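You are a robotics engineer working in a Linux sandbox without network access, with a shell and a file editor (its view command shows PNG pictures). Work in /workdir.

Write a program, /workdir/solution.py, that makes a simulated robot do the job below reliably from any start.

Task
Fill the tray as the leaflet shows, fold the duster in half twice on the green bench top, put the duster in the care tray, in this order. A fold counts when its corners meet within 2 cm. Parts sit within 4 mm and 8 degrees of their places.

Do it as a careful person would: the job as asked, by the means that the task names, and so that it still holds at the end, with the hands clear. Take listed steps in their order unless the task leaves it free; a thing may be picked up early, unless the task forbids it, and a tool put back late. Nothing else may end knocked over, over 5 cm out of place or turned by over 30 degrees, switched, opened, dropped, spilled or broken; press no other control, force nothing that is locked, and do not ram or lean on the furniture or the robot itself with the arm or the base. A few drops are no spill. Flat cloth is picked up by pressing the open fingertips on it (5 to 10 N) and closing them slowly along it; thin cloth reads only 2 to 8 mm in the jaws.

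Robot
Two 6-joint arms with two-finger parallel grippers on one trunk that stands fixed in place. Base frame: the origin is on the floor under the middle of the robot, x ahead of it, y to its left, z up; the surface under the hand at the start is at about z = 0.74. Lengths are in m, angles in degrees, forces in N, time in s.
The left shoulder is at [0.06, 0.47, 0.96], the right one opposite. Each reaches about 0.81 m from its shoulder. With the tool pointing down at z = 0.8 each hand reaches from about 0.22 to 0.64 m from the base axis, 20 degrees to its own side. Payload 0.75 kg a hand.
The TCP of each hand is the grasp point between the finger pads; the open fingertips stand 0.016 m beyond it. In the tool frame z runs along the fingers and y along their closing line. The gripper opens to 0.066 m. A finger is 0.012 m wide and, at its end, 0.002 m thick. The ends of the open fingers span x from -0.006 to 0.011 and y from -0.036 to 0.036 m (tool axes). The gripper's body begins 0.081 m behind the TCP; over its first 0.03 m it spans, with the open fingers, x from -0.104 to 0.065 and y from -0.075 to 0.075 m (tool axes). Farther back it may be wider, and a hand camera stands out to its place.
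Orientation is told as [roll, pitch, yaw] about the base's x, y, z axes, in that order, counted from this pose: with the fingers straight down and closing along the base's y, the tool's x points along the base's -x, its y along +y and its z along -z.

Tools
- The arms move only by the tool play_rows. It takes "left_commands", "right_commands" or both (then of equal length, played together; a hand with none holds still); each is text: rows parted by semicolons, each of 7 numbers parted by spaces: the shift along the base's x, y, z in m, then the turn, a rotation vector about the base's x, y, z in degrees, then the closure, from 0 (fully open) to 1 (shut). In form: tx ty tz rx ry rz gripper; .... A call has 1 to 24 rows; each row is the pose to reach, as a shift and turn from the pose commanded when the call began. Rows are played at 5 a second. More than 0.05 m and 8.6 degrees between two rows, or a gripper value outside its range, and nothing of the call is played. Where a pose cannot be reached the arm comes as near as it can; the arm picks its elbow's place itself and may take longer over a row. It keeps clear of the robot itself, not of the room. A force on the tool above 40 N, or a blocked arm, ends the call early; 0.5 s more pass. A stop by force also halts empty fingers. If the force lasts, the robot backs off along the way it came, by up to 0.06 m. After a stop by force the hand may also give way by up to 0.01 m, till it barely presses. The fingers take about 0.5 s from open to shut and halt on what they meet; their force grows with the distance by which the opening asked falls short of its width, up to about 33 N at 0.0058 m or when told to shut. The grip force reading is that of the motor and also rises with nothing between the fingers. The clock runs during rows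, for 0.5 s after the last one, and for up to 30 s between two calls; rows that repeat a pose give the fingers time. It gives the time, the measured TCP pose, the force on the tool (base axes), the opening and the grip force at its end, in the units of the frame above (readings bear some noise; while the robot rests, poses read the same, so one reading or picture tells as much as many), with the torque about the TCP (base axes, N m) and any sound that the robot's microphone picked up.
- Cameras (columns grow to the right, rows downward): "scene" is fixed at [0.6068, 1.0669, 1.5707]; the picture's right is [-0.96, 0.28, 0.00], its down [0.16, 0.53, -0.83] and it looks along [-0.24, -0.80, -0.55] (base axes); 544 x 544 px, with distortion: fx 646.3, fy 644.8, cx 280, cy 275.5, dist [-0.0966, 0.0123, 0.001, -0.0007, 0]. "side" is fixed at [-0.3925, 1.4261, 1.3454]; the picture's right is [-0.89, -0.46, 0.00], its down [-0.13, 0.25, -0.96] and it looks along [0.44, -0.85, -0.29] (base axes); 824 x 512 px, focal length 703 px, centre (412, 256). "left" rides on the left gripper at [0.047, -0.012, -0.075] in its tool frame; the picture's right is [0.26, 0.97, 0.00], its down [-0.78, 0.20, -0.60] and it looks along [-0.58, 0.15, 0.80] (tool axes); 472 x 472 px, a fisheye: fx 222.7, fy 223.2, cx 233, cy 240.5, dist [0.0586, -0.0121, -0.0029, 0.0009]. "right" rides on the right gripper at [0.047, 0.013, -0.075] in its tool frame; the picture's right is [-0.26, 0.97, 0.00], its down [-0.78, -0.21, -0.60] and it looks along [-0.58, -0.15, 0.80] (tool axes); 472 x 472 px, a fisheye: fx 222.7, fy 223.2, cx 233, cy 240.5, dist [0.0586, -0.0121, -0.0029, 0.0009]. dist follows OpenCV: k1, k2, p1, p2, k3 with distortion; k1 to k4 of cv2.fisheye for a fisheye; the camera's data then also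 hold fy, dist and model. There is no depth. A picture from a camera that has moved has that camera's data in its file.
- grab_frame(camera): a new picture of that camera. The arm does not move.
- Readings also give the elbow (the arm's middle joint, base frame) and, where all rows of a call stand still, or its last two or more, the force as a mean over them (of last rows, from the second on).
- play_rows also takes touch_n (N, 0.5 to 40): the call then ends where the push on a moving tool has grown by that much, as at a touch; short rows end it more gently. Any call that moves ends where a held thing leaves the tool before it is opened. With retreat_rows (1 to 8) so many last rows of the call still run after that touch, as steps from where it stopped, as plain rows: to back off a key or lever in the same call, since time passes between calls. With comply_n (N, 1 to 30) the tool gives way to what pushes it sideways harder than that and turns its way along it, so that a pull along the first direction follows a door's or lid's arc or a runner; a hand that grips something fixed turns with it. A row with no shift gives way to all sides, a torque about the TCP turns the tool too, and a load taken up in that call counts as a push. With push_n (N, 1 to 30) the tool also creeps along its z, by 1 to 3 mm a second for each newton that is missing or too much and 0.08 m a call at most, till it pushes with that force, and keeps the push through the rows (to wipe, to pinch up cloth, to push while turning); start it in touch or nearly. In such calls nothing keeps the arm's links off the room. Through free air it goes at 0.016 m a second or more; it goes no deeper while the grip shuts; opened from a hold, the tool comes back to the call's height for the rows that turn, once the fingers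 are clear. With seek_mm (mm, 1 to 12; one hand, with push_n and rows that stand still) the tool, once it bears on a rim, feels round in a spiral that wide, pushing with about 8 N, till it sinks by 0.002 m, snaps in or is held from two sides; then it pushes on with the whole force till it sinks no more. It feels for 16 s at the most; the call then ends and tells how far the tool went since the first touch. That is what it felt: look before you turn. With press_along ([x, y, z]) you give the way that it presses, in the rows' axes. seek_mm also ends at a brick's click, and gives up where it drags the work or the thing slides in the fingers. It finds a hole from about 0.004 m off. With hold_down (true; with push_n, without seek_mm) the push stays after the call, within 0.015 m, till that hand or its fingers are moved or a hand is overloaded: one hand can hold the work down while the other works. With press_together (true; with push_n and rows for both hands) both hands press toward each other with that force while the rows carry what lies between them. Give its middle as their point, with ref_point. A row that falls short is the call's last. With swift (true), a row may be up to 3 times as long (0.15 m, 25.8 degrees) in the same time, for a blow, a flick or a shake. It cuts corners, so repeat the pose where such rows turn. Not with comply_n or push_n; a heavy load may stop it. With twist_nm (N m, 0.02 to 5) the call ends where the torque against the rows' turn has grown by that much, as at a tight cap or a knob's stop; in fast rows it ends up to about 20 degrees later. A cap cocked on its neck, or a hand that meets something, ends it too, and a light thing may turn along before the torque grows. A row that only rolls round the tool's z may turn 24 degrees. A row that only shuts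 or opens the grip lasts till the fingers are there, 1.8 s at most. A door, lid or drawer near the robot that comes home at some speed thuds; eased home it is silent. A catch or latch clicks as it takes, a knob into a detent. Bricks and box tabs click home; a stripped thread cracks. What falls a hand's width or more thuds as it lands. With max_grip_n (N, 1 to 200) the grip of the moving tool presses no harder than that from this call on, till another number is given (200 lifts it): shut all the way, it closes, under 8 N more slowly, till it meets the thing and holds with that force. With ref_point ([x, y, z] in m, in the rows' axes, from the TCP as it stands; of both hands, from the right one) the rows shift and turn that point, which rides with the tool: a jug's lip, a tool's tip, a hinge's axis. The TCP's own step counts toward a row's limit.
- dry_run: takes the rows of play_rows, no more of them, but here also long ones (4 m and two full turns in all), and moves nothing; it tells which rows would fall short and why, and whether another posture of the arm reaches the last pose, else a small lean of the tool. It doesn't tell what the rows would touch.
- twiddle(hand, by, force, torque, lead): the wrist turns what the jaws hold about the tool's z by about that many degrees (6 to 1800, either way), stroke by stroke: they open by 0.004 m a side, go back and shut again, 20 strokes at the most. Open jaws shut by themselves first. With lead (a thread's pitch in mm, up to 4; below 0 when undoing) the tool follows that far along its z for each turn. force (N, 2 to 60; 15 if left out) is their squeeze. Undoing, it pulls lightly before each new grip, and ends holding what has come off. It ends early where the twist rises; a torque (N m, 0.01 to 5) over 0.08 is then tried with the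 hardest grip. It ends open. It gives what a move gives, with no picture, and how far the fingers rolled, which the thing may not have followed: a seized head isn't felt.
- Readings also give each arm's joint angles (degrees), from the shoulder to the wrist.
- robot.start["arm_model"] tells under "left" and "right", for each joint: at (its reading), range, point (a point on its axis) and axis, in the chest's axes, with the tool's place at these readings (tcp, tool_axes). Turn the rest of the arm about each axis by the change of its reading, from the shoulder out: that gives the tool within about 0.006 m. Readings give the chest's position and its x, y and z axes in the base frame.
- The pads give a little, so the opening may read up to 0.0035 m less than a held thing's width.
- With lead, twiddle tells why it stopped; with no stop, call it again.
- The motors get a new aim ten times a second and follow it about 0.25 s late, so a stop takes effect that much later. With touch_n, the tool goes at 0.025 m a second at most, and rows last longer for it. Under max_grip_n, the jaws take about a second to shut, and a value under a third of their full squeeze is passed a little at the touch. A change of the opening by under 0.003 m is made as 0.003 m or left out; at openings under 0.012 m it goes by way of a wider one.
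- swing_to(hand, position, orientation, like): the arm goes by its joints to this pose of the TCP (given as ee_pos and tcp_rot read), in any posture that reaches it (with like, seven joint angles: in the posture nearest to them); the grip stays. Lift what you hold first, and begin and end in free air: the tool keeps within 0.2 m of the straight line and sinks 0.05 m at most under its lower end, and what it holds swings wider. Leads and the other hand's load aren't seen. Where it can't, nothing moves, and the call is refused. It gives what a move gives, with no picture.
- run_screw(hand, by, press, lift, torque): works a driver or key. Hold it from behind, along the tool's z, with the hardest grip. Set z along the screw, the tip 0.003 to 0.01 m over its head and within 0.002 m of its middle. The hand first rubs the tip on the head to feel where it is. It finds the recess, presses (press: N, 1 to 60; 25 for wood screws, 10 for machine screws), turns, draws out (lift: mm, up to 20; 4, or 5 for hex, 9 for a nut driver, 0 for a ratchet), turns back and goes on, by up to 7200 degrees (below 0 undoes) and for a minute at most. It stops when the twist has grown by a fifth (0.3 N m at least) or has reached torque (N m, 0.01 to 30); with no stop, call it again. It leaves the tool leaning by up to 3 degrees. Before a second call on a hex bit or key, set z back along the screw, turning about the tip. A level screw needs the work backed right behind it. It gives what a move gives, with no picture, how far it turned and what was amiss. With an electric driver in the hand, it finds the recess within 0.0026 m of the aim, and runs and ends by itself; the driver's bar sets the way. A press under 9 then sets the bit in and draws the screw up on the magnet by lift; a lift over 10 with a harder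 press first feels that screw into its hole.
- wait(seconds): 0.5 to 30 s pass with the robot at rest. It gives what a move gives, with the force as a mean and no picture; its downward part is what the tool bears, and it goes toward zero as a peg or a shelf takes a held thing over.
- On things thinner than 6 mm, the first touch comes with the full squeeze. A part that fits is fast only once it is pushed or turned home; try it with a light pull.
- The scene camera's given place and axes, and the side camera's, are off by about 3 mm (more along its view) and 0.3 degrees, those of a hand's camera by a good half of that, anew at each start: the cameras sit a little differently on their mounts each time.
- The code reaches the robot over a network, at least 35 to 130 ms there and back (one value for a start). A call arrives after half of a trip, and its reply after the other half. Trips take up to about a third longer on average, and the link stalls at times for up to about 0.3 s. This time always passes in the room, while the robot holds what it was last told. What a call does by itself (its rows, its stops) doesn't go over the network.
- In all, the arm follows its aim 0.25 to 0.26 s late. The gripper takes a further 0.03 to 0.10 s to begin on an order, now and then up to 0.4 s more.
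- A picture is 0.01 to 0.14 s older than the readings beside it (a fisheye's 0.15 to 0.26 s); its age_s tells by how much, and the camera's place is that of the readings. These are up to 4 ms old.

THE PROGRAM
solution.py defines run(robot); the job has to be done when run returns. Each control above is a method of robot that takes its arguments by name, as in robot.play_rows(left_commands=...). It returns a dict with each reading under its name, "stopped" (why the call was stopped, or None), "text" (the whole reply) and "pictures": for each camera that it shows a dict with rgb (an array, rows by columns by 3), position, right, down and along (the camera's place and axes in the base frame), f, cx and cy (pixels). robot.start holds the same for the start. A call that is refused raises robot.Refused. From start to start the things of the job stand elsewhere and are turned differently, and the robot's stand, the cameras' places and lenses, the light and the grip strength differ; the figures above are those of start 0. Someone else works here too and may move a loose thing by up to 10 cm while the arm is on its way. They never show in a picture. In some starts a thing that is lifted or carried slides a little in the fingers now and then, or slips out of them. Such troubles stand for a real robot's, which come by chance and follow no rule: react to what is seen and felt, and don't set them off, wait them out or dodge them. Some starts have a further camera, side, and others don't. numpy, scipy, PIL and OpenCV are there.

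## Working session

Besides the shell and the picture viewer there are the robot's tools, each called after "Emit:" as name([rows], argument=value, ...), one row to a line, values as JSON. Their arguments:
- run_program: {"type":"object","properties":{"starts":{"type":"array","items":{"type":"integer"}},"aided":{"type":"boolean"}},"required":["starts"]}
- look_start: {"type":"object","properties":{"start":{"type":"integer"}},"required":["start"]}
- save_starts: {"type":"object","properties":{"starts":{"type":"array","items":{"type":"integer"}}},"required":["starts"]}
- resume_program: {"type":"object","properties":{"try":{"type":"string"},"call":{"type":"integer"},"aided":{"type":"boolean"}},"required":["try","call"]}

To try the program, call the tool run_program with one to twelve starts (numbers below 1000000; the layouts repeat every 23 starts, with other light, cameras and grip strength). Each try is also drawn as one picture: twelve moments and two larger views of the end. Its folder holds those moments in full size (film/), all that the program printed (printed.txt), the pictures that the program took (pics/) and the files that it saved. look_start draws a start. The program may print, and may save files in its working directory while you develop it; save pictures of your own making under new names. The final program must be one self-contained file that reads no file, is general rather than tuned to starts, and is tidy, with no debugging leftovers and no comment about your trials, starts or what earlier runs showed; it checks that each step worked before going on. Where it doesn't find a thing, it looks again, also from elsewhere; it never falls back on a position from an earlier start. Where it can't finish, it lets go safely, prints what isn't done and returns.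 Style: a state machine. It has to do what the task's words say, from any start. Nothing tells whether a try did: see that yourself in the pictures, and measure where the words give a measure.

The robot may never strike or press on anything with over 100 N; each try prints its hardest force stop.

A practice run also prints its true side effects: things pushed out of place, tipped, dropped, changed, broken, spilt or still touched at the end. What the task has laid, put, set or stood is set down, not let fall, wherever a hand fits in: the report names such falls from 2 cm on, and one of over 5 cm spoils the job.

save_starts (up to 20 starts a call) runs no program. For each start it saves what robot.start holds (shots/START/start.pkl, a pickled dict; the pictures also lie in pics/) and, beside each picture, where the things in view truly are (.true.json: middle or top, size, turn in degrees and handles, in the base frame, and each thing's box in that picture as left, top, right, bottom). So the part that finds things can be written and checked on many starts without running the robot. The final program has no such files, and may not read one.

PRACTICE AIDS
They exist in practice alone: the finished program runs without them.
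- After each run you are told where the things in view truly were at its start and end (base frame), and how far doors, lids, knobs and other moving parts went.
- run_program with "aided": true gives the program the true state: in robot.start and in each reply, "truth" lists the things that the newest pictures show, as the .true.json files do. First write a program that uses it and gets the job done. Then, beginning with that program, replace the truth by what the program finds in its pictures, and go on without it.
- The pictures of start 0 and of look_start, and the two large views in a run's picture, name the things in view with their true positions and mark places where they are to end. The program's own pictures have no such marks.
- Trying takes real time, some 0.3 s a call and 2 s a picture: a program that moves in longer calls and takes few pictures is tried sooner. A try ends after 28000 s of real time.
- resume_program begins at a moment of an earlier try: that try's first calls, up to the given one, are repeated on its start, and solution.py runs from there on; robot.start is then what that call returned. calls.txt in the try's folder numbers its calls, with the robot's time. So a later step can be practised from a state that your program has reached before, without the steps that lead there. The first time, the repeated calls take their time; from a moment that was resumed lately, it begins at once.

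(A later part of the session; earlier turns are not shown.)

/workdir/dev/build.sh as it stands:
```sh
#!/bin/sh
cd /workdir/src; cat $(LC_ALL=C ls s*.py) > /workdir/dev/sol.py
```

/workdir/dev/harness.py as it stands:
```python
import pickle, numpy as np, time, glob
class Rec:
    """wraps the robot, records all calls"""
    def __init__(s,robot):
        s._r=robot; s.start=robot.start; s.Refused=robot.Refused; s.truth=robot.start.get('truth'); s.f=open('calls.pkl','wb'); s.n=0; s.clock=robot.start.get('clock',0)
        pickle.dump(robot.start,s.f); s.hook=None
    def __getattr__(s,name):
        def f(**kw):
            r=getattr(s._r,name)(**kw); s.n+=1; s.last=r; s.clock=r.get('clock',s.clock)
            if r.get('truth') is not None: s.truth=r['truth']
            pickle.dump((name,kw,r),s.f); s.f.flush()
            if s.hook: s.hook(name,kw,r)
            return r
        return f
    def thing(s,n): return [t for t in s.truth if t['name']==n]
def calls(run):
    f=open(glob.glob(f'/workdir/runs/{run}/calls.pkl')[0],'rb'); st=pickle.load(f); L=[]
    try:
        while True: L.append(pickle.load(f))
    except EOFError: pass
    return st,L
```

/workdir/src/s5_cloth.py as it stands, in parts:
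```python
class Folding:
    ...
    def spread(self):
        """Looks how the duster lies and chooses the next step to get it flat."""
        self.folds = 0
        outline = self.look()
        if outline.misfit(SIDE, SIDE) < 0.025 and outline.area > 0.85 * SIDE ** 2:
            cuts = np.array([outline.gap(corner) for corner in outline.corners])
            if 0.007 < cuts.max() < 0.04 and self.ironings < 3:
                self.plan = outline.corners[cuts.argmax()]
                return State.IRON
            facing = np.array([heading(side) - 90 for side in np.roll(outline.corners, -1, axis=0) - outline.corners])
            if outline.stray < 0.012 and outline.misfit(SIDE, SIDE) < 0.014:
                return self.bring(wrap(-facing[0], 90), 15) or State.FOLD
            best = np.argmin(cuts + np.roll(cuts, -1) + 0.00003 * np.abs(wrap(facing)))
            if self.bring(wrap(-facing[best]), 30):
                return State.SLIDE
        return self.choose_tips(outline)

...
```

```bash
cd /workdir; cat src/s1_core.py src/s2_body.py
```

```text
from enum import Enum, auto

import cv2
import numpy as np
from scipy.spatial.transform import Rotation

BENCH_Z = 0.74
FULL_OPEN = 0.066
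TIP = 0.016                       # the fingertips stand this far beyond the TCP
UP = np.array([0.0, 0.0, 1.0])
FINGERS_DOWN = np.diag([-1.0, 1.0, -1.0])


class Setback(Exception):
    """A step did not work; the state machine decides what comes next."""


# ---------------------------------------------------------------- geometry

def unit(v):
    v = np.asarray(v, float)
    return v / (np.linalg.norm(v, axis=-1, keepdims=True) + 1e-12)


def dist(a, b):
    return float(np.linalg.norm(np.subtract(a, b)))


def heading(v):
    return float(np.degrees(np.arctan2(v[1], v[0])))


def along(angle):
    return np.array([np.cos(np.radians(angle)), np.sin(np.radians(angle)), 0.0])


def wrap(angle, period=360):
    return (angle + period / 2) % period - period / 2


def at(xy, height=0.0):
    """The point so high above the bench."""
    return np.array([xy[0], xy[1], BENCH_Z + height])


def turn(vector):
    return Rotation.from_rotvec(vector, degrees=True).as_matrix()


def turn_vector(rot):
    return Rotation.from_matrix(rot).as_rotvec(degrees=True)


def pose(pos, rot=np.eye(3)):
    frame = np.eye(4)
    frame[:3, :3], frame[:3, 3] = rot, pos
    return frame


def apply(frame, points):
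    return np.asarray(points) @ frame[:3, :3].T + frame[:3, 3]


def inverse(frame):
    return pose(-frame[:3, :3].T @ frame[:3, 3], frame[:3, :3].T)


def shifted(frame, shift):
    return pose(frame[:3, 3] + shift, frame[:3, :3])


def raised(frame, height):
    """The frame, lifted if it is lower than so much above the bench."""
    return shifted(frame, UP * max(0.0, BENCH_Z + height - frame[2, 3]))


def tilt(frame):
    return float(np.degrees(np.arccos(np.clip(frame[2, 2], -1, 1))))


def from_line(points, start, end):
    """How far these points are from a stretch of line."""
    run = np.subtract(end, start)
    share = np.clip((points - start) @ run / (run @ run + 1e-12), 0, 1)
    return np.linalg.norm(points - start - share[..., None] * run, axis=-1)


def nudged(frame, step):
    """The frame shifted (m) and turned about its own origin (degrees)."""
    return pose(frame[:3, 3] + step[:3], turn(step[3:]) @ frame[:3, :3])


def offset(start, end):
    """The step that nudges start into end."""
    return np.r_[end[:3, 3] - start[:3, 3], turn_vector(end[:3, :3] @ start[:3, :3].T)]


def tool(pos, yaw=0.0, lean=0.0, toward=None):
    """A TCP pose with the fingers down, their tips leaning toward a heading."""
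    axis = along((yaw if toward is None else toward) - 90)
    return pose(pos, turn(lean * axis) @ turn(yaw * UP) @ FINGERS_DOWN)


# ---------------------------------------------------------------- the arms

class Arm:
    """Kinematics of one arm, with a model of how the true hand lies off its readings.

    The model's terms: six joint offsets, four sags under gravity, an offset of the tool and one of the shoulder."""

    JOINTS = [0, 1, 3, 4, 5, 6]
    LONGEST = 0.582               # from shoulder to wrist, with some bend left in the elbow
    SPREAD = np.array([1.3, 1.0, 1.0, 4.0, 2.0, 2.5] + [1.2] * 4
                      + [0.003] * 3 + [0.3, 0.3, 0.5] + [0.002] * 3 + [0.3] * 3)

    def __init__(self, side, start):
        model = start["arm_model"][side]
        chest = pose(start["chest position"], np.array(start["chest axes"]).T)
        self.side = side
        self.axis = unit(np.array(model["axis"])[self.JOINTS] @ chest[:3, :3].T)
        self.point = apply(chest, np.array(model["point"])[self.JOINTS])
        self.zero = np.array(model["at"])[self.JOINTS]
        self.range = np.array(model["range"])[self.JOINTS]
        self.home = chest @ pose(model["tcp"], Rotation.from_matrix(np.array(model["tool_axes"]).T).as_matrix())
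        self.shoulder = self.point[1]
        self.errors = np.zeros(len(self.SPREAD))
        self.camera_shift = np.zeros(3)
        self.bench_tone = None    # the bench's colour in this hand's camera
        self.aim_width = start[side + "_gripper_width"]
        self.read(start)

    def read(self, reply):
        side = self.side
        rot = Rotation.from_euler("xyz", reply[side + "_tcp_rot"], degrees=True).as_matrix()
        self.reading = pose(reply[side + "_ee_pos"], rot @ FINGERS_DOWN)
        self.joints = np.array(reply[side + "_joint angles"])[self.JOINTS]
        self.width = reply[side + "_gripper_width"]
        self.force = np.array(reply[side + "_ft_force"])
        self.torque = np.array(reply[side + "_torque"])

    def chain(self, joints):
        """The TCP pose, and each joint's axis and a point on it."""
        rot, shift, axes, points = np.eye(3), np.zeros(3), [], []
        for axis, point, step in zip(self.axis, self.point, turn(self.axis * (joints - self.zero)[:, None])):
            axes.append(rot @ axis)
            points.append(rot @ point + shift)
            shift = shift + rot @ (point - step @ point)
            rot = rot @ step
        return pose(shift, rot) @ self.home, np.array(axes), np.array(points)

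    @staticmethod
    def jacobian(tcp, axes, points):
        return np.vstack([np.radians(np.cross(axes, tcp[:3, 3] - points)).T, axes.T])

    def correction(self, joints):
        """The transform from read to true poses in this posture, and its slope by the model's terms."""
        tcp, axes, points = self.chain(joints)
        e = self.errors
        lever = np.einsum("ij,ij->i", np.cross(tcp[:3, 3] - points[1:5], -UP), axes[1:5])
        true, axes, points = self.chain(joints + e[:6] + np.r_[0, e[6:10] * lever, 0])
        stand = pose(self.shoulder + e[16:19], turn(e[19:])) @ pose(-self.shoulder)
        true = stand @ true @ pose(e[10:13], turn(e[13:16]))
        by_joint = self.jacobian(true, axes, points)
        by_stand = np.eye(6)
        by_stand[:3, 3:] = np.radians(np.cross(np.eye(3), true[:3, 3] - self.shoulder)).T
        slope = np.hstack([by_joint, by_joint[:, 1:5] * lever, np.kron(np.eye(2), true[:3, :3]), by_stand])
        return true @ inverse(tcp), slope

    @property
    def pose(self):
        return self.correction(self.joints)[0] @ self.reading

    @property
    def pos(self):
        return self.pose[:3, 3]

    def solve(self, target, joints):
        """Joint angles for a read pose, found from a nearby posture."""
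        for _ in range(25):
            tcp, axes, points = self.chain(joints)
            weight = np.array([200.0] * 3 + [1.0] * 3)
            miss = offset(tcp, target) * weight
            if np.abs(miss).max() < 0.02:
                break
            slope = self.jacobian(tcp, axes, points) * weight[:, None]
            step = np.linalg.solve(slope.T @ slope + 1e-3 * np.eye(6), slope.T @ miss)
            joints = joints + step * min(1, 25 / np.abs(step).max())
        return joints

    def as_read(self, target, joints):
        """The reading at which the hand truly stands at target, and the joint angles there."""
        aim = target
        for _ in range(2):
            joints = self.solve(aim, joints)
            aim = inverse(self.correction(joints)[0]) @ target
        return aim, joints

    def azimuth(self, pos):
        return heading(np.subtract(pos[:2], self.shoulder[:2]))

    def stretch(self, target):
        """How far the wrist is from the shoulder."""
        return dist(apply(target, [0, 0, -0.2]), self.shoulder)

    def reaches(self, target):
        return self.stretch(target) < self.LONGEST


# ---------------------------------------------------------------- pictures

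def sample(image, pixels):
    if not pixels.size:
        return np.zeros(pixels.shape[:-1] + image.shape[2:], image.dtype)
    flat = np.asarray(pixels, np.float32).reshape(len(pixels), -1, 2)
    return cv2.remap(image, flat, None, cv2.INTER_LINEAR).reshape(pixels.shape[:-1] + image.shape[2:])


class Fit:
    """A thing's pose as a picture shows it. root and rest are the picture's evidence: |root @ step - rest| is least."""

    def __init__(self, shape, frame, root, rest, found, share):
        self.shape, self.frame, self.root, self.rest, self.found, self.share = shape, frame, root, rest, found, share
        self.rate = 0.0

    @property
    def pos(self):
        return self.frame[:3, 3]

    def good(self, share=0.55, found=20):
        return self.share >= share and self.found >= found


class Picture:
    """A fisheye picture of a hand camera. Its frame has x to the right, y down and z along the view."""

    def __init__(self, shot, arm):
        self.rgb = shot["rgb"].astype(np.float32)
        self.focal = np.array([shot["f"], shot["fy"]])
        self.middle = np.array([shot["cx"], shot["cy"]])
        self.bend = np.array(shot["dist"], float)
        axes = Rotation.from_matrix(np.array([shot["right"], shot["down"], shot["along"]]).T).as_matrix()
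        self.mount = shifted(inverse(arm.reading) @ pose(shot["position"], axes), arm.camera_shift)
        self.arm, self.reading, self.joints, self.width = arm, arm.reading, arm.joints, arm.width
        self.place(arm.pose)
        self.tones = self.colour_tones()
        self.maps = {}
        self.open = np.zeros(self.rgb.shape[:2], np.uint8)
        cv2.circle(self.open, tuple(self.middle.astype(int)), int(1.15 * self.focal[0]), 1, -1)
        self.open[int(0.88 * len(self.open)):] = self.open[:3] = self.open[:, :3] = self.open[:, -3:] = 0
        self.whole = self.open.copy()
        fingers = Fingers(self.width)
        for points in fingers.both(fingers.WEDGE) + fingers.both(fingers.KNUCKLE):
            self.hide(apply(self.hand, points))
        self.clear = self.open.copy()

    def colour_tones(self):
        logs = np.log(cv2.GaussianBlur(self.rgb, (0, 0), 0.8) + 8)
        tones = np.dstack([logs[..., 0] - logs[..., 1], logs[..., 2] - logs[..., 1], logs[..., 1]])
        few = tones[::4, ::4].reshape(-1, 3)
        green = few[(few[:, 0] < -0.1) & (few[:, 1] < 0.03) & (few[:, 1] > -0.35) & (few[:, 2] > 4.2)]
        if len(green) > 1500 or (self.arm.bench_tone is None and len(green)):
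            self.arm.bench_tone = np.r_[np.median(green[:, :2], axis=0), np.percentile(green[:, 2], 70)].astype(np.float32)
        return tones if self.arm.bench_tone is None else tones - self.arm.bench_tone

    def like(self, colour):
        if colour not in self.maps:
            self.maps[colour] = likeness(self.tones, colour)
        return self.maps[colour]

    def place(self, hand):
        """Takes the picture as made with the TCP at this pose."""
        self.hand = hand
        self.frame = hand @ self.mount
        self.pos = self.frame[:3, 3]

    def stretch(self, angle):
        return np.polyval(np.r_[self.bend[::-1], 1.0], angle * angle)

    def pixels(self, points):
        q = (np.asarray(points) - self.pos) @ self.frame[:3, :3]
        side = np.hypot(q[..., 0], q[..., 1]) + 1e-12
        angle = np.minimum(np.arctan2(side, q[..., 2]), 1.6)
        return q[..., :2] * (angle * self.stretch(angle) / side)[..., None] * self.focal + self.middle

    def rays(self, pixels):
        m = (np.asarray(pixels, float) - self.middle) / self.focal
        angle = radius = np.linalg.norm(m, axis=-1) + 1e-12
        for _ in range(5):
            angle = radius / self.stretch(angle)
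        q = np.concatenate([m * (np.sin(angle) / radius)[..., None], np.cos(angle)[..., None]], axis=-1)
        return q @ self.frame[:3, :3].T

    def ground(self, pixels, height=0.0):
        """Where these pixels' rays are so high above the bench."""
        rays = self.rays(pixels)
        return self.pos + rays * ((BENCH_Z + height - self.pos[2]) / np.minimum(rays[..., 2], -0.05))[..., None]

    def hide(self, points):
        """Leaves out of account what the convex hull of these points covers."""
        way = unit(points - self.pos)
        view = unit(way.mean(axis=0))
        side = unit(np.cross(view, self.frame[:3, 0] + [0, 0, 0.1]))
        flat = way @ np.array([side, np.cross(view, side)]).T / np.maximum(way @ view, 0.05)[:, None]
        hull = points[cv2.convexHull(flat.astype(np.float32), returnPoints=False)[:, 0]]
        outline = hull[:, None] + (np.roll(hull, -1, axis=0) - hull)[:, None] * np.linspace(0, 1, 8)[:, None]
        outline = [self.pixels(outline.reshape(-1, 3)).round().astype(np.int32)]
        cv2.fillPoly(self.open, outline, 0)
        cv2.polylines(self.open, outline, True, 0, 5)

    def sees(self, points):
        return sample(self.open, self.pixels(np.atleast_2d(points))) > 0

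    def match(self, edges, reach, mask):
        """Looks for each edge within reach (px) of where it should be: its pixel, its normal and whether it is there."""
        pixels = self.pixels(edges.points)
        tangent = unit(self.pixels(edges.points + 1e-4 * edges.tangents) - pixels)
        normal = tangent[:, ::-1] * [1, -1]
        normal *= np.sign(((self.pixels(edges.points + 1e-4 * edges.across) - pixels) * normal).sum(1))[:, None]
        steps = np.arange(-reach - 3.5, reach + 3.6, 0.5)
        line = pixels[:, None] + steps[:, None] * normal[:, None]
        profile = sum(sample(self.rgb, line + side * tangent[:, None]) for side in (-1, 0, 1)) / 3
        change = np.linalg.norm(profile[:, 7:-3] - profile[:, 3:-7], axis=2)
        tones, clear, steps = sample(self.tones, line), sample(mask, line) > 0, steps[5:-5]
        before, after = tones[:, :-10], tones[:, 10:]
        known = (edges.after != ANY)[:, None]
        fitting = likeness(before, edges.before[:, None]) * np.where(
            known, likeness(after, edges.after[:, None]), 1 - 0.8 * likeness(after, edges.before[:, None]))
        peak = (change >= np.roll(change, 1, axis=1)) & (change >= np.roll(change, -1, axis=1))
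        score = np.minimum(change, 20 + 0.2 * change) * (0.15 + fitting) * peak * clear[:, 5:-5] * np.exp(-0.5 * (steps / reach) ** 2)
        best = score[:, 2:-2].argmax(axis=1) + 2
        rows, near = np.arange(len(best))[:, None], best[:, None] + np.arange(-2, 3)
        weight = change[rows, near] - change[rows, near].min(axis=1, keepdims=True) + 1e-6
        shift = (weight * steps[near]).sum(axis=1) / weight.sum(axis=1)
        return pixels + shift[:, None] * normal, normal, score[rows[:, 0], best] > 3.5

    def fit(self, shape, guess, spread, reaches=(4, 3, 2), mask=None):
        """Lays the shape's edges on the picture's. spread: how far off the guess may be, in its own axes."""
        mask = self.open if mask is None else mask
        frame, spread = guess, np.array(spread, float)
        prior = np.kron(np.eye(2), guess[:3, :3].T) / spread[:, None]
        for reach in reaches:
            edges = shape.edges(apply(inverse(frame), self.pos))
            edges = edges.only(sample(mask, self.pixels(apply(frame, edges.points))) > 0)
            if len(edges.points) < 10:
                break
            targets, normals, there = self.match(edges.moved(frame), reach, mask)
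            if there.sum() < 8:
< truncated lines 348-382 >
...um(axis=1) + 0.25 * len(across))

    def fit_part(self, part, guess, slack):
        fit = self.fit(part, guess, slack)
        fit.rate = self.rate(part, fit.frame, np.zeros((1, 3)), max(0.0015, 2 * dist(fit.pos, self.pos) / self.focal[0]))[0]
        return fit

    def search(self, part, stances, where, slack):
        """All parts of a kind that the picture shows, best first.

        stances: the poses to try, at x = y = 0; where: tells for points on the bench whether to look there."""
        rows, columns = np.nonzero(((self.like(part.key_colour) > 0.4) & (self.open > 0))[::2, ::2])
        candidates = []
        for stance in stances:
            key = apply(stance, UP * part.key_height)
            seeds = self.ground(np.c_[columns, rows] * 2, key[2] - BENCH_Z)[:, :2] - key[:2]
            seeds = seeds[where(seeds)]
            tiles = np.floor(seeds / 0.05)
            for tile in np.unique(tiles, axis=0):
                some = seeds[(tiles == tile).all(axis=1)]
                low, high = some.min(axis=0) - 0.008, some.max(axis=0) + 0.008
                frame = shifted(stance, np.r_[(low + high) / 2, 0])
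                margin = max(0.002, 2 * dist(frame[:3, 3], self.pos) / self.focal[0])
                grid = np.stack(np.meshgrid(*(np.arange(-h, h, margin) for h in (high - low) / 2), [0.0]), axis=-1).reshape(-1, 3)
                rates = self.rate(part, frame, grid, margin)
                candidates.append((rates.max(), shifted(frame, grid[rates.argmax()])))
        fits = []
        for rate, frame in sorted(candidates, key=lambda c: -c[0])[:8]:
            middle = apply(frame, UP * part.height / 2)
            if rate > 0.7 * part.least and all(dist(middle, apply(f.frame, UP * part.height / 2)) > 1.8 * part.radius for f in fits):
                fit = self.fit_part(part, frame, slack)
                if fit.good(0.45) and fit.rate > part.least:
                    fits.append(fit)
        return sorted(fits, key=lambda f: -f.rate * f.share)

    def scan(self, shape, frames, reach, step):
        """The best rated pose of a large shape, among these frames shifted by up to reach in x and y."""
        grid = np.stack(np.meshgrid(*(np.arange(-r, r + 1e-6, step) for r in reach), [0.0]), axis=-1).reshape(-1, 3)
        rates = np.array([self.rate(shape, frame, grid, step) for frame in frames])
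        which, where = np.unravel_index(rates.argmax(), rates.shape)
        return shifted(frames[which], grid[where])

    def fit_tray(self, guess):
        """The tray, if it is at the guess or was only pushed a little."""
        fit = self.fit(TRAY, guess, [0.005, 0.005, 0.0015, 0.5, 0.5, 2], (8, 5, 3, 2))
        if not fit.good(0.75, 35):
            rough = self.scan(TRAY, [nudged(guess, np.r_[np.zeros(5), yaw]) for yaw in (-3, 0, 3)], (0.024, 0.024), 0.003)
            fit = self.fit(TRAY, rough, [0.005, 0.005, 0.003, 1, 1, 2], (8, 5, 3, 2))
        return fit if fit.good(0.7, 35) else None

    def find_tray(self):
        rows, columns = np.nonzero(((self.like(COLOUR["wood"]) > 0.5) & (self.open > 0))[::4, ::4])
        spots = self.ground(np.c_[columns, rows] * 4, 0.01)
        spots = spots[(spots[:, 0] > 0.25) & (spots[:, 0] < 0.62) & (np.abs(spots[:, 1] - self.pos[1]) < 0.4)]
        if len(spots) < 60:
            return None
        frames = [pose(at(np.median(spots, axis=0)), turn(UP * yaw)) for yaw in range(-24, 25, 6)]
        rough = self.scan(TRAY, frames, (0.14, 0.14), 0.014)
        rough = self.scan(TRAY, [nudged(rough, np.r_[np.zeros(5), yaw]) for yaw in (-4, -2, 0, 2, 4)], (0.018, 0.018), 0.006)
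        fit = self.fit(TRAY, rough, [0.01, 0.01, 0.01, 4, 4, 3], (10, 8, 6, 4, 3, 2))
        return fit if fit.good(0.6, 50) else None

    def find_bench_edge(self):
        frames = [pose(at((0.25, self.pos[1])), turn(UP * yaw)) for yaw in range(-12, 13, 2)]
        fit = self.fit(BENCH, self.scan(BENCH, frames, (0.12, 0), 0.005), [0.01, 1e-4, 1e-4, 0.01, 0.01, 3], (6, 4, 2))
        return fit if fit.good(0.6, 30) else None


# ---------------------------------------------------------------- calibration

class Mark:
    """A thing at rest on the bench."""

    def __init__(self, shape, frame):
        self.shape = shape
        self.frame = pose(at(frame[:3, 3]), turn(UP * heading(frame[:3, 0])))
        self.first = self.frame
        self.quality = 0.0

    @property
    def pos(self):
        return self.frame[:3, 3]


class Atlas:
    """Fits the arms' models and the things' places together, so that all pictures of resting things agree."""

    JITTER = np.array([0.0007] * 3 + [0.15] * 3)     # what the arms' models leave unexplained
    GATE = 30

    def __init__(self, arms):
        self.arms = arms
        self.terms = len(Arm.SPREAD)
        self.marks, self.views = [], []
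        self.doubt = np.diag(np.tile(Arm.SPREAD, 2) ** 2)

    def hand(self, view):
        correction, slope = view["arm"].correction(view["joints"])
        return correction @ view["reading"], slope

    def evidence(self, view, sightings):
        """For each sighting: its misses, and their slopes by all unknowns and by the hand's pose."""
        hand, by_terms = self.hand(view)
        camera = hand @ view["mount"]
        first = self.terms * self.arms.index(view["arm"])
        for mark, seen, root, rest in sightings:
            seen, root = camera @ seen, root @ np.kron(np.eye(2), camera[:3, :3].T)
            by_hand = -root.copy()
            by_hand[:, 3:] -= root[:, :3] @ np.radians(np.cross(np.eye(3), seen[:3, 3] - hand[:3, 3])).T
            slope = np.zeros((6, len(self.doubt)))
            slope[:, first:first + self.terms] = by_hand @ by_terms
            place = 2 * self.terms + 3 * self.marks.index(mark)
            slope[:, place:place + 3] = root[:, [0, 1, 5]]
            yield root @ offset(seen, mark.frame) - rest, slope, by_hand * self.JITTER

    def solve(self, rounds):
        for _ in range(rounds):
            loose = [[0.1, 0.1, 0.01 if isinstance(mark.shape, Round) else 10] for mark in self.marks]
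            spread = np.concatenate([Arm.SPREAD] * 2 + loose)
            state = np.concatenate([arm.errors for arm in self.arms] + [offset(m.first, m.frame)[[0, 1, 5]] for m in self.marks])
            normal, pull = np.diag(1 / spread ** 2), -state / spread ** 2
            for view in self.views:
                if view["sightings"]:
                    miss, slope, jitter = (np.concatenate(c) for c in zip(*self.evidence(view, view["sightings"])))
                    weight = np.linalg.inv(np.diag(np.repeat(view["distrust"], 6)) + jitter @ jitter.T)
                    normal, pull = normal + slope.T @ weight @ slope, pull - slope.T @ weight @ miss
                    view["last"] = miss, slope, weight
            self.doubt = np.linalg.inv(normal)
            step = self.doubt @ pull
            for view in self.views:
                if view["sightings"]:
                    miss, slope, weight = view["last"]
                    left = (weight @ (miss + slope @ step)).reshape(-1, 6) * np.array(view["distrust"])[:, None]
                    view["distrust"] = list(1 + (left ** 2).sum(axis=1) / 6)
            for i, arm in enumerate(self.arms):
                arm.errors = arm.errors + step[i * self.terms:(i + 1) * self.terms]
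            for mark, (x, y, yaw) in zip(self.marks, step[2 * self.terms:].reshape(-1, 3)):
                mark.frame = nudged(mark.frame, np.array([x, y, 0, 0, 0, yaw]))

    def surprise(self, view, sighting):
        miss, slope, jitter = next(self.evidence(view, [sighting]))
        return miss @ np.linalg.solve(np.eye(6) + jitter @ jitter.T + slope @ self.doubt @ slope.T, miss)

    def add(self, picture, fits, known):
        """Takes in a picture's fits and gives the mark of each: one of the known ones, or a new one.

        The picture and the fits are moved to where the models now put them."""
        view = dict(arm=picture.arm, joints=picture.joints, reading=picture.reading, mount=picture.mount, sightings=[], distrust=[])
        self.views.append(view)
        to_camera, axes = inverse(picture.frame), np.kron(np.eye(2), picture.frame[:3, :3])
        marks = {}
        for batch in ([f for f in fits if f.shape is not STICK], [f for f in fits if f.shape is STICK]):
            for fit in batch:
                seen = (to_camera @ fit.frame, fit.root @ axes, fit.rest)
                rated = [(self.surprise(view, (m, *seen)), m) for m in known if m.shape is fit.shape and m not in marks.values()]
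                surprise, mark = min(rated, key=lambda r: r[0], default=(np.inf, None))
                if surprise > self.GATE:
                    mark = Mark(fit.shape, self.hand(view)[0] @ picture.mount @ seen[0])
                    self.marks.append(mark)
                    self.doubt = np.pad(self.doubt, (0, 3))
                mark.quality, marks[fit] = max(mark.quality, fit.rate * fit.share), mark
                view["sightings"].append((mark, *seen))
                view["distrust"].append(1.0)
            if batch:
                self.solve(3 if len(self.views) < 12 else 1)
        picture.place(self.hand(view)[0])
        for fit in fits:
            fit.frame = picture.frame @ to_camera @ fit.frame
        return [marks[fit] for fit in fits]


# ---------------------------------------------------------------- motion

class Body:
    """Moves both arms. All poses are true ones, as far as the arms' models know them."""

    def __init__(self, robot):
        self.robot = robot
        self.left, self.right = Arm("left", robot.start), Arm("right", robot.start)
        self.arms = (self.left, self.right)

    def call(self, control, **arguments):
        try:
            reply = getattr(self.robot, control)(**arguments)
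        except self.robot.Refused as refusal:
            raise Setback(f"{control} was refused: {refusal}")
        if "left_ee_pos" in reply:
            for arm in self.arms:
                arm.read(reply)
        return reply

    def picture(self, arm):
        return Picture(self.call("grab_frame", camera=arm.side)["pictures"][arm.side], arm)

    def play(self, rows, **options):
        """Plays rows of (read pose, opening) for each arm; tells why they ended early, if they did."""
        origin = {arm: arm.reading for arm in rows}
        for first in range(0, len(next(iter(rows.values()))), 24):
            commands = {}
            for arm, steps in rows.items():
                steps = steps[first:first + 24]
                numbers = [np.r_[offset(origin[arm], frame), np.clip(1 - width / FULL_OPEN, 0, 1)] for frame, width in steps]
                commands[arm.side + "_commands"] = ";".join(" ".join(f"{x:.5f}" for x in row) for row in numbers)
                origin[arm], arm.aim_width = steps[-1]
            reply = self.call("play_rows", **commands, **options)
            short = [f"{key}: {why}" for key, why in reply.items() if "out of reach" in key]
            if reply["stopped"] or short:
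                return reply["stopped"] or short[0]
        return None

    def move(self, paths, step=0.04, swing=8.0, rest=0, **options):
        """Takes each arm through its waypoints, all in step. A waypoint is a pose, or a pose and an opening."""
        legs = {}
        for arm, waypoints in paths.items():
            joints, width, legs[arm] = arm.joints, arm.aim_width, [(arm.reading, arm.aim_width)]
            for waypoint in waypoints:
                target, width = waypoint if isinstance(waypoint, tuple) else (waypoint, width)
                frame, joints = arm.as_read(target, joints)
                legs[arm].append((frame, width))
        rows = {arm: [] for arm in paths}
        for i in range(len(next(iter(paths.values())))):
            steps = {arm: offset(legs[arm][i][0], legs[arm][i + 1][0]) for arm in paths}
            count = int(max(max(dist(s[:3], 0) / step, dist(s[3:], 0) / swing) for s in steps.values())) + 1
            for arm in paths:
                (frame, width), last_width = legs[arm][i], legs[arm][i + 1][1]
                for share in np.arange(1, count + 1) / count:
                    rows[arm].append((nudged(frame, share * steps[arm]), width + share * (last_width - width)))
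        return self.play({arm: steps + steps[-1:] * rest for arm, steps in rows.items()}, **options)

    def go(self, paths, **options):
        """A move that has to come to its end."""
        stop = self.move(paths, **options)
        if stop:
            raise Setback(stop)

    def shift(self, steps, **options):
        """Plays steps as they are, counted from the present command."""
        return self.play({arm: [(nudged(arm.reading, np.r_[step, 0, 0, 0][:6]), arm.aim_width) for step in rows]
                          for arm, rows in steps.items()}, **options)

    def grip(self, widths, rest=1, **options):
        return self.play({arm: [(arm.reading, width)] * (1 + rest) for arm, width in widths.items()}, **options)

    def travel(self, arm, target, width=FULL_OPEN, level=0.145):
        """Takes an empty hand up, across and down."""
        self.go({arm: [raised(arm.pose, level), (raised(target, level), width), target]}, rest=1)

    def park(self, arm):
        """Takes a hand out of the other one's way."""
        side = np.sign(arm.shoulder[1])
        place = tool(at((0.33, 0.47 * side), 0.24))
        if dist(arm.pos, place[:3, 3]) > 0.05:
            self.travel(arm, place)

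    def other(self, arm):
        return self.left if arm is self.right else self.right

    def can_reach(self, arm, target):
        step = offset(arm.reading, arm.as_read(target, arm.joints)[0])
        row = " ".join(f"{x:.5f}" for x in np.r_[step, 1 - arm.aim_width / FULL_OPEN])
        return "every row is in reach" in self.call("dry_run", **{arm.side + "_commands": row})

    def come_down(self, arm, target, within=0.0008, tries=6):
        """Comes to the target from above, and again till it is hit.

        Friction leaves the same rest each time if every joint comes from the same side."""
        out = along(arm.azimuth(arm.pos))
        aside = np.r_[0.006 * out + 0.006 * np.cross(UP, out), -2.5 * out + 3 * UP]
        for attempt in range(tries):
            miss = offset(arm.pose, target)
            if attempt and dist(miss[:2], 0) < within + 0.0001 * attempt and abs(miss[2]) < 0.0025:
                break
            miss = offset(arm.reading, arm.as_read(target, arm.joints)[0]) * (0.8 if attempt > 1 else 1)
            course = [(0.6, 0.024), (1, 0.036), (1, 0.036), (0.6, 0.03), (0.25, 0.024), (0, 0.018), (0, 0.012), (0, 0.008), (0, 0.004), (0, 0)]
            first = max(1, int(np.ceil(max(dist(miss[:3], 0) / 0.02, dist(miss[3:], 0) / 4))))
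            rows = [np.r_[0, 0, rise, 0, 0, 0] + aside * share + miss for share, rise in course]
            stop = self.shift({arm: [rows[0] * (i + 1) / first for i in range(first)] + rows[1:]})
            if stop:
                raise Setback(stop)
```

Emit:
resume_program(try="014_start12", call=146, aided=true)

```text
start 12: the program ran to its end; ended at 614 s after 179 calls; force stops 0; side effects: none; picture: runs/047_start12/film.png
truly, at the start (base frame, m): wax tin middle [0.403, 0.401, 0.755], turned 11.0 degrees; oil bottle middle [0.42, 0.073, 0.782], turned 129.0 degrees; cork sanding block middle [0.39, 0.154, 0.757], turned -96.0 degrees; filler stick middle [0.329, -0.009, 0.766], turned -48.0 degrees; filler stick middle [0.29, 0.257, 0.766], turned -122.0 degrees; duster middle [0.545, 0.223, 0.759], its own corners [[0.529, 0.342, 0.741], [0.517, 0.245, 0.741], [0.643, 0.135, 0.741], [0.479, 0.232, 0.769]], 22% lying open; green bench top top [0.608, -0.05, 0.74], turned -90.0 degrees; care tray top [0.391, -0.375, 0.744], turned -90.0 degrees; care tray middle [0.428, -0.375, 0.755], turned -90.0 degrees; leaflet middle [0.751, -0.102, 0.873], turned -93.0 degrees
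truly, at the end (base frame, m): wax tin middle [0.506, 0.736, 0.755], turned 23.0 degrees; oil bottle middle [0.312, 0.737, 0.782], turned -170.0 degrees; cork sanding block middle [0.457, 0.736, 0.757], turned -53.0 degrees; filler stick middle [0.37, 0.737, 0.766], turned 13.0 degrees; filler stick middle [0.413, 0.736, 0.766], turned -80.0 degrees; duster middle [0.432, -0.028, 0.742], its own corners [[0.533, 0.125, 0.741], [0.575, -0.132, 0.741], [0.326, -0.192, 0.741], [0.264, 0.089, 0.741]], 89% lying open; green bench top top [0.608, -0.05, 0.74], turned -90.0 degrees; care tray top [0.391, -0.375, 0.744], turned -90.0 degrees; leaflet middle [0.751, -0.102, 0.873], turned -93.0 degrees; care tray middle [0.428, -0.375, 0.755], turned -90.0 degrees
```

```bash
cd /workdir; sh dev/lg.sh 047 250; cat dev/ev.py dev/cx.py dev/all.py dev/lg.sh
```

```text
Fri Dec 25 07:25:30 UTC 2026
0 311 SPREAD
3 314   TRUE look ('(592 126 741) (597 -136 741) (316 -161 741) (307 127 741)', 0.95, 0.754)
3 314    look area 1.00 stray 11 fit 8 cuts [ 8.0081 13.1639 13.1788  5.0912] front 228 quad [ 314. -161.  604. -137.  593.  150.  301.  134.] GAPS 
3 314 IRON
24 351 SPREAD
27 354   TRUE look ('(617 140 741) (597 -132 741) (318 -144 741) (348 142 741)', 0.9, 0.754)
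27 354    look area 0.95 stray 11 fit 27 cuts [15.5125  9.4406  4.0408  1.2312] front 228 quad [ 313. -152.  598. -130.  616.  153.  343.  145.] GAPS 
27 354    choose_tips way -1 [358.0747 116.7198]-5/0 [ 336.0836 -109.7105]-3/0
27 354 HANG
39 376   TRUE pinched ('(614 130 741) (579 -140 741) (307 -119 747) (332 111 742)', 0.86, 0.768)
39 376    pinch left 1.9 [342.6813 108.2823 754.0967] right 1.9 [ 324.3468 -104.2709  756.7814]
43 382   TRUE hanging ('(596 141 809) (571 -113 806) (558 -115 1039) (566 102 1039)', 0.15, 1.071)
43 382    stretch span 212 pull 10.7 [ 570.3642  106.7765 1058.3166] [ 566.5998 -105.5711 1058.5904]
50 395 SPREAD
53 399   TRUE look ('(531 141 741) (494 -112 741) (242 -117 741) (251 133 741)', 0.89, 0.758)
53 399    look area 0.93 stray 16 fit 24 cuts [12.181  22.3975  9.8436  0.8003] front 228 quad [ 260. -146.  523. -137.  534.  156.  251.  136.] GAPS 
53 399 IRON
74 436 SPREAD
77 438   TRUE look ('(534 113 741) (526 -142 741) (269 -160 741) (254 121 741)', 0.91, 0.753)
77 438    look area 0.95 stray 12 fit 22 cuts [ 0.5572 18.7325  6.0264  8.7527] front 228 quad [ 279. -156.  558. -156.  534.  125.  249.  132.] GAPS 
77 438 IRON
97 473 SPREAD
100 476   TRUE look ('(538 107 741) (547 -143 741) (290 -172 741) (258 107 741)', 0.88, 0.754)
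100 476    look area 0.92 stray 10 fit 25 cuts [ 1.6325 15.09    4.402  11.432 ] front 228 quad [ 299. -166.  573. -152.  535.  119.  252.  120.] GAPS 
100 476    choose_tips way -1 [273.491   81.7716]2/0 [ 309.887  -137.0882]-2/0
100 476 HANG
111 495   TRUE pinched ('(535 109 741) (540 -147 741) (281 -146 749) (254 85 745)', 0.86, 0.773)
111 495    pinch left 1.9 [266.011   79.1898 756.6822] right 1.9 [ 297.4088 -132.1211  758.8623]
116 503   TRUE hanging ('(573 101 816) (584 -153 854) (560 -119 1038) (557 101 1035)', 0.17, 1.074)
116 503    stretch span 212 pull 13.6 [ 560.8027  105.0756 1055.5301] [ 567.7284 -107.0811 1056.4801]
124 518 SPREAD
127 522   TRUE look ('(527 137 741) (504 -125 741) (249 -144 741) (250 147 742)', 0.91, 0.755)
127 522    look area 0.96 stray 15 fit 9 cuts [ 1.5776 21.6764  8.5293  4.6034] front 228 quad [ 253. -134.  531. -143.  528.  151.  249.  155.] GAPS 
127 522 IRON
141 550 SPREAD
144 553   TRUE look ('(530 120 741) (530 -137 741) (272 -158 741) (255 128 741)', 0.89, 0.751)
144 553    look area 0.94 stray 12 fit 23 cuts [ 3.2591 17.6988  4.4741 11.4627] front 228 quad [ 277. -149.  557. -149.  527.  132.  253.  143.] GAPS 
144 553 IRON
157 580 SPREAD
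160 582   TRUE look ('(530 124 741) (550 -132 741) (300 -174 741) (257 112 741)', 0.89, 0.751)
160 582    look area 0.93 stray 11 fit 23 cuts [ 1.3646 16.5993  4.8999 12.2839] front 228 quad [ 301. -163.  577. -140.  527.  136.  253.  127.] GAPS 
160 582 IRON
179 614 END State.SPREAD
2l,3r,26l,27r,39s,43s,52l,53r,76l,77r,99l,100r,111s,116s,126l,127r,143l,144r,159l,160r
"""runs the real program, with a log (log.txt) of states and stops"""
import sol
from sol import *
from harness import *
np.set_printoptions(precision=1,suppress=True,linewidth=200)
K=np.r_[[1e3]*3,1,1,1]
LOG=None
def log(*a): print('%d %.0f'%(REC.n,REC.clock),*a,file=LOG,flush=True)
def spy(cls,name,say):
    f=getattr(cls,name)
    def g(self,*a,**k):
        r=f(self,*a,**k); t=say(self,r,*a,**k)
        if t: log('  ',name,t)
        return r
    setattr(cls,name,g)
def prepare(robot):
    global LOG,REC
    LOG=open('log.txt','w'); REC=Rec(robot); job=Job(REC)
    def hook(n,k,r):
        if r.get('stopped'): log('     stop',r['stopped'][:110])
        if 'seek_mm' in k: log('     seek',[v for q,v in r.items() if 'went' in q])
    REC.hook=hook
    for s,h in list(job.handlers.items()):
        def g(s=s,h=h):
            log(s.name)
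            try: return getattr(h.__self__,h.__name__)() if hasattr(h,'__self__') else h()
            except Setback as e: log('SETBACK',str(e)[:150]); raise
        job.handlers[s]=g
    spy(Body,'come_down',lambda s,r,arm,T,**k:str(offset(T,arm.pose)*K))
    spy(Site,'see_load',lambda s,r,p:str(offset(tool([0,0,0]),inverse(s.load.frame))*K))
    spy(Filling,'choose',lambda s,r:r is State.PICK and '%s %s %s yaw %.0f lean %.0f %s'%(s.part.name,s.arm.side,s.mark.pos[:2]*1000,heading(s.grasp[:3,1])-90,180-tilt(s.grasp),s.direct))
    spy(Filling,'survey',lambda s,r:' '.join('%s%s%.2f'%(m.shape.name[:2],m.pos[:2]*1000,m.quality) for m in s.site.parts+[s.site.tray]))
    def rel(s,r,width):
        return None
    f0=Body.shift
    def shift(self,steps,**o):
        r=f0(self,steps,**o); st=job.site
        if 'touch_n' in o and st.load and st.tray_seen is not None: log('   in pocket',apply(inverse(st.tray_seen@TRAY.seat(st.filled)),st.load.pose[:3,3])*1000)
        return r
    Body.shift=shift
    spy(Filling,'is_seated',lambda s,r,*a:str(r))
    return job
def run(robot):
    job=prepare(robot); job.run(); log('END',job.site.filled,time.process_time())
"""cloth experiments: survey, parts cleared away with the truth"""
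import ev, traceback
from ev import *
from data import NAME
def corners():
    d=ev.REC.thing('duster'); return np.array(d[0]['own_corners']) if d else None
def dus(tag,job=None,cam=None):
    if cam: job.body.call('grab_frame',camera=cam)
    d=ev.REC.thing('duster')
    log('  TRUE',tag,d and (' '.join('(%d %d %d)'%tuple(x) for x in corners()*1000),d[0]['lies_open'],d[0]['top_z']))
def clear(job):
    b=job.body; job.body.call('grab_frame',camera='scene')
    T=[t for t in ev.REC.start['truth']+ev.REC.truth if t['name'] in NAME]; P=[]
    for t in T:
        if all(dist(t['centre'],u['centre'])>0.01 for u in P): P.append(t)
    for k,t in enumerate(sorted(P,key=lambda t:-t['foot_top_z'][1])):
        p=at(t['centre'],NAME[t['name']].grip-0.005); arm=b.left if p[1]>-0.03 else b.right; b.park(b.other(arm)); s=np.sign(arm.shoulder[1])
        h=job.folding.leaning(arm,p,arm.azimuth(p))
        b.move({arm:[raised(arm.pose,0.14),(raised(h,0.13),FULL_OPEN),h]},step=0.049,rest=1); b.grip({arm:0})
        b.move({arm:[raised(h,0.15),tool([0.3+0.05*k,0.75*s,0.88]),tool([0.3+0.05*k,0.75*s,0.8])]},step=0.049); b.grip({arm:FULL_OPEN},rest=0)
    job.site.parts=[]
def begin(robot):
    job=prepare(robot); job.handlers[State.SURVEY](); clear(job); log('place',job.folding.place*1000)
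    def say(s,o,*a):
        c,st=o.quad(); dus('look')
        return 'area %.2f stray %.0f quad %s'%(o.area/SIDE**2,st*1000,(c[:,:2]*1000).ravel())
    spy(Folding,'look',say)
    spy(Folding,'pinch',lambda s,r,arm,*a,**k:'%s %.1f'%(arm.side,arm.width*1000))
    spy(Folding,'spread',lambda s,r:' '.join('%s%s'%(a.side,h[:2,3]*1000) for a,h in s.grasps.items()))
    return job
def flatten(job,n=14):
    state=State.SPREAD
    for _ in range(n):
        try: state=job.handlers[state]()
        except Setback as e:
            job.folding.release(job.body.arms); state=State.SPREAD
        if state is State.FOLD: return True
def crumple(job):
    f=job.folding; b=job.body; r=f.random; o=f.outline
    for _ in range(200):
        p=at(o.middle[:2]+r.uniform(-0.12,0.12,2)); h=f.level(b.left,p,r.uniform(0,180))
        if o.covers(p) and h is not None: break
    f.grasps={b.left:h}
    try:
        f.take(); q=at((r.uniform(0.38,0.5),r.uniform(0.0,0.25)))
        b.move({b.left:[f.leaning(b.left,x,0) for x in (p+UP*0.3,q+UP*0.33,q+UP*0.12)]})
    except Setback: pass
    f.release([b.left]); o.middle=q
def run(robot):
    job=begin(robot); job.folding.random=np.random.default_rng(int(abs(robot.start['left_ee_pos'][0])*1e4))
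    for k in range(2):
        log('FLAT',flatten(job))
        if k==0: crumple(job)
"""all.py cols run [first last]: all pictures; scene cropped round the duster, hand pictures turned upright"""
import sys
from harness import *
from base import *
cols=int(sys.argv[1]); S=1600//cols; ims=[]
for arg in sys.argv[2:]:
  run,_,idx=arg.partition(':'); st,L=calls(run.replace('s','_start')); want=eval('[*%s]'%idx) if 'range' in idx else eval('[%s]'%idx)
  for i,(n,k,r) in enumerate(L):
    if n=='grab_frame' and (not want or i+1 in want):
        p=r['pictures'][k['camera']]; im=p['rgb']
        if k['camera'] in('scene','side'):
            d=[t for t in r['truth'] if t['name']=='duster']; c=np.array(d[0]['centre']) if d else np.array([0.42,0,0.78]); cam=Cam(p)
            u=cam.project(c); h=int(0.2*cam.f[0]/np.linalg.norm(c-cam.pos)); im=cv2.getRectSubPix(im,(2*h,2*h),tuple(map(float,u)))
        else: im=np.ascontiguousarray(im[0:340,66:406][::-1,::-1])
        im=cv2.resize(im,(S,S),interpolation=cv2.INTER_CUBIC); cv2.putText(im,f'{run[4:]}:{i+1}',(3,14),0,0.5,(255,0,255),2); ims.append(im)
wr(mont(ims,cols))
#!/bin/sh
# lg.sh runno : the log without routine lines, and the picture calls
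date; for d in /workdir/runs/$1*; do grep -v "stop stopped in row.*as much as was asked\|come_down\|TRUE c \|TRUE box" $d/log.txt | cut -c1-${2:-170}; cd /workdir/dev; python3 -c "
from harness import *
st,L=calls('$(basename $d)'); print(','.join(str(i+1)+k['camera'][0] for i,(n,k,r) in enumerate(L) if n=='grab_frame'))"; done
```

```bash
cd /workdir/dev; python3 all.py 4 047s12:2,3,26,27,52,53,76,77,126,127,143,144
```

```text
(no output)
```

View /workdir/dev/a.png

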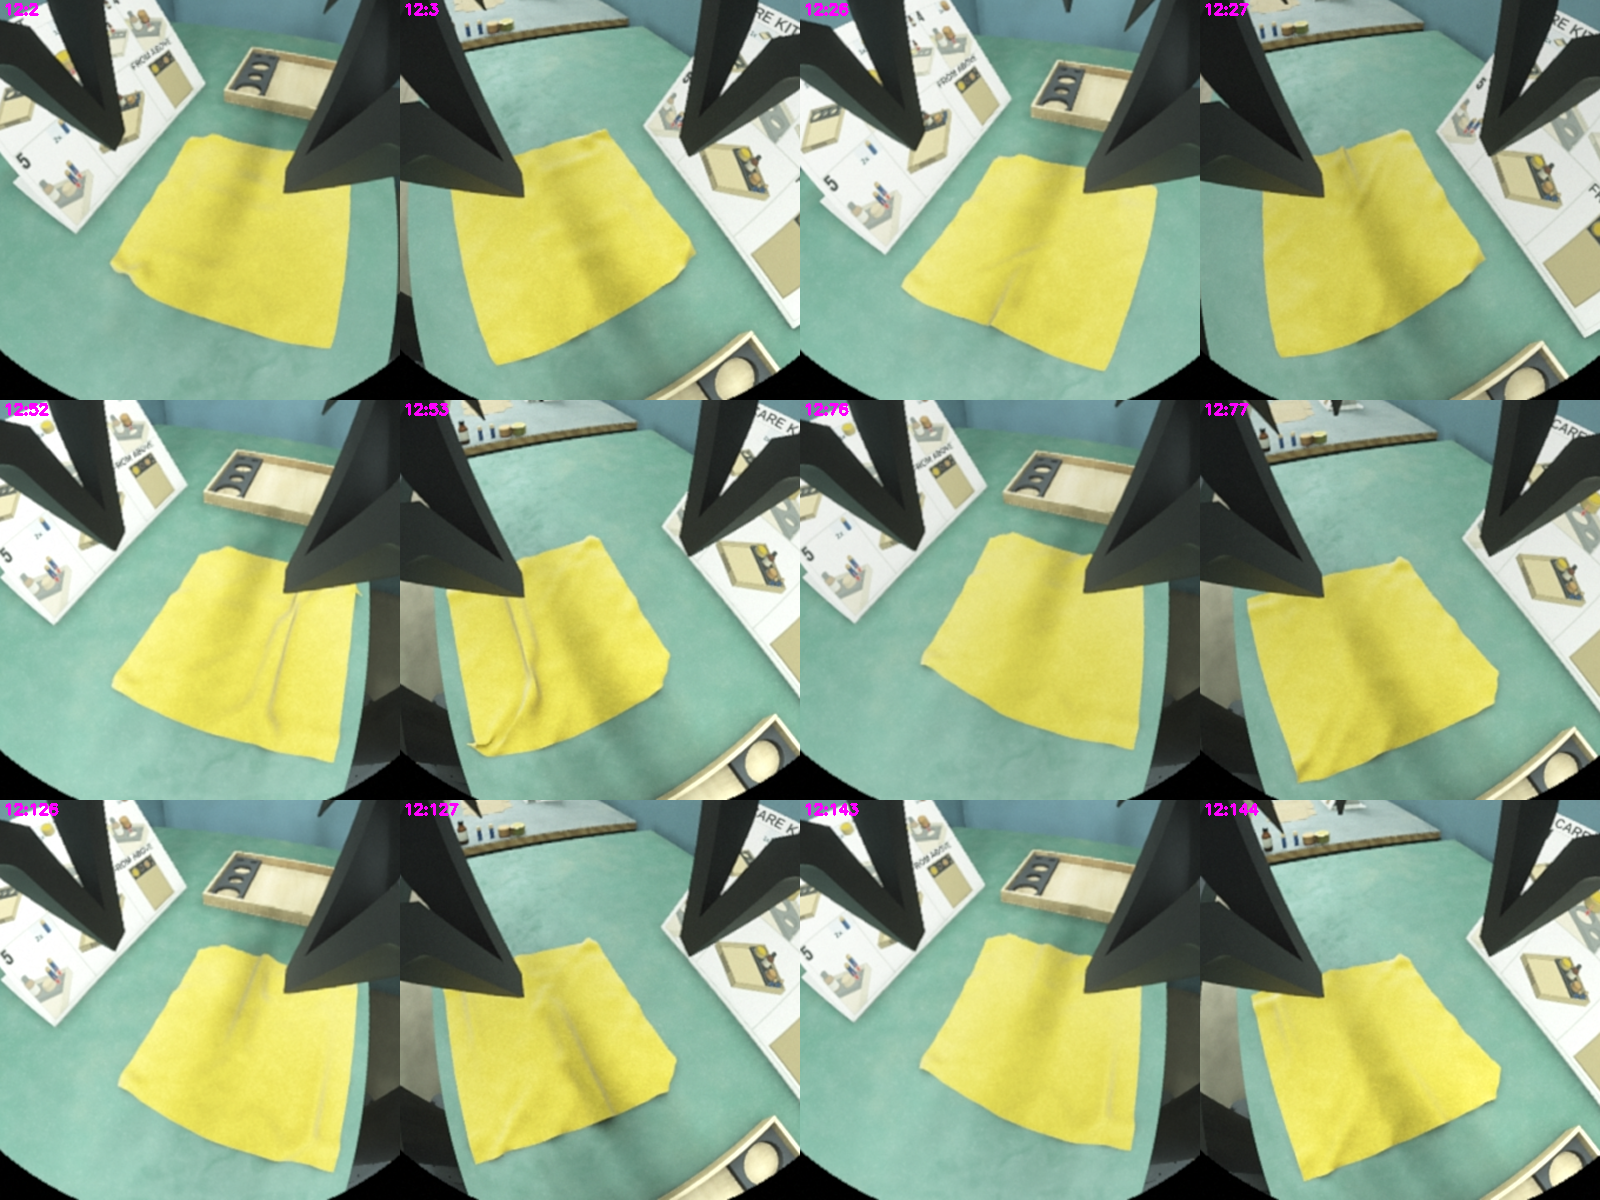

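```bash
cd /workdir; sed -i 's/self.ironings < 3/self.ironings < 0/' src/s5_cloth.py; sh dev/build.sh; cat dev/use.sh dev/rs.py dev/ed.py
```

```text
#!/bin/sh
printf "import sys\nsys.path.insert(0,'/workdir/dev')\nfrom $1 import run\n" > /workdir/solution.py
"""resumed experiments: the calibration comes from the earlier try"""
from cx import *
import pickle
def resume(robot,run):
    st=calls(run)[0]
    for k in ('arm_model','chest position','chest axes'): robot.start.setdefault(k,st[k])
    job=prepare(robot)
    for h,(e,c) in pickle.load(open(f'/workdir/runs/{run}/cal.pkl','rb')).items():
        a=getattr(job.body,h); a.errors,a.camera_shift=e,c
    return job
class X:
    def __init__(s,robot,run):
        s.job=resume(robot,run); s.b=s.job.body; s.f=s.job.folding; s.L,s.R=s.b.left,s.b.right
    def tr(s,t): dus(t,s.job,'scene'); return corners()
    def tip(s,arm): return apply(arm.pose,[0.0035,0,TIP])
    def pinch(s,arm,h,w,push=8):
        b=s.b; h=h@pose([-0.0035,0,0])
        b.go({arm:[raised(arm.pose,0.08),(shifted(h,UP*0.04),w)]},rest=1)
        b.come_down(arm,shifted(h,UP*0.014),within=0.0015,tries=3)
        b.shift({arm:[-UP*d for d in np.arange(0.005,0.04,0.005)]},touch_n=4); t0=s.tip(arm); s.even(arm,push)
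        for _ in range(3):
            if not b.play({arm:[(arm.reading,x) for x in np.r_[np.arange(arm.width-0.005,0.002,-0.005),0,0]]},push_n=push,press_along=[0,0,-1]): break
        log('pinch',arm.side,'%.1f'%(arm.width*1e3),'aim',apply(h,[0.0035,0,TIP])*1e3,'touch',t0*1e3,'end',s.tip(arm)*1e3)
    def even(s,arm,push):
        b=s.b; out=[]; roll=lambda: np.degrees(np.arcsin(arm.pose[2,1])); step=-roll()
        for _ in range(8):
            ax=unit(np.cross(arm.pose[:3,1],UP))
            b.shift({arm:[np.r_[0,0,0,ax*step]]*3},push_n=push,press_along=[0,0,-1],ref_point=list(arm.pose[:3,2]*TIP))
            u=-(arm.torque@ax)/(max(arm.force[2],3)*(arm.width/2+0.003)); out.append('%.2f:%.2f'%(roll(),u))
            if arm.force[2]<push-2.5: step=0; continue
            if abs(u)<0.4: break
            step=-np.sign(u)*max(0.3,np.sign(u)*roll())
        log('even',*out)
    def hand(s,arm,p,yaw,lean,toward):
        for l in range(int(lean),80,2):
            h=tool(p,yaw,l,toward)@pose([-0.0035,0,-TIP])
            if arm.reaches(h): break
        return h
    def peek(s,arm,p,d=0.25):
        s.b.go({arm:[raised(arm.pose,0.08),(s.f.view(arm,at(p),d,arm.azimuth(p)),FULL_OPEN)]},rest=2); s.b.picture(arm)
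def gaps(c): return ' '.join('%d%d:%.0f'%(i,j,dist(c[i],c[j])*1e3) for i in range(4) for j in range(i) if dist(c[i],c[j])<0.1)
"""rep(file, old, new): exact, unique replacement in src"""
def rep(f,old,new):
    p=('/workdir/src/'+f+'.py') if not f.endswith('.py') else f; s=open(p).read()
    assert s.count(old)==1,(f,s.count(old),old[:60])
    open(p,'w').write(s.replace(old,new))
def between(f,a,b,new):
    p=('/workdir/src/'+f+'.py') if not f.endswith('.py') else f; s=open(p).read()
    assert s.count(a)==1,(f,s.count(a),a[:60]); i=s.index(a); j=s.index(b,i+1) if b else len(s)
    open(p,'w').write(s[:i]+new+s[j:])
```

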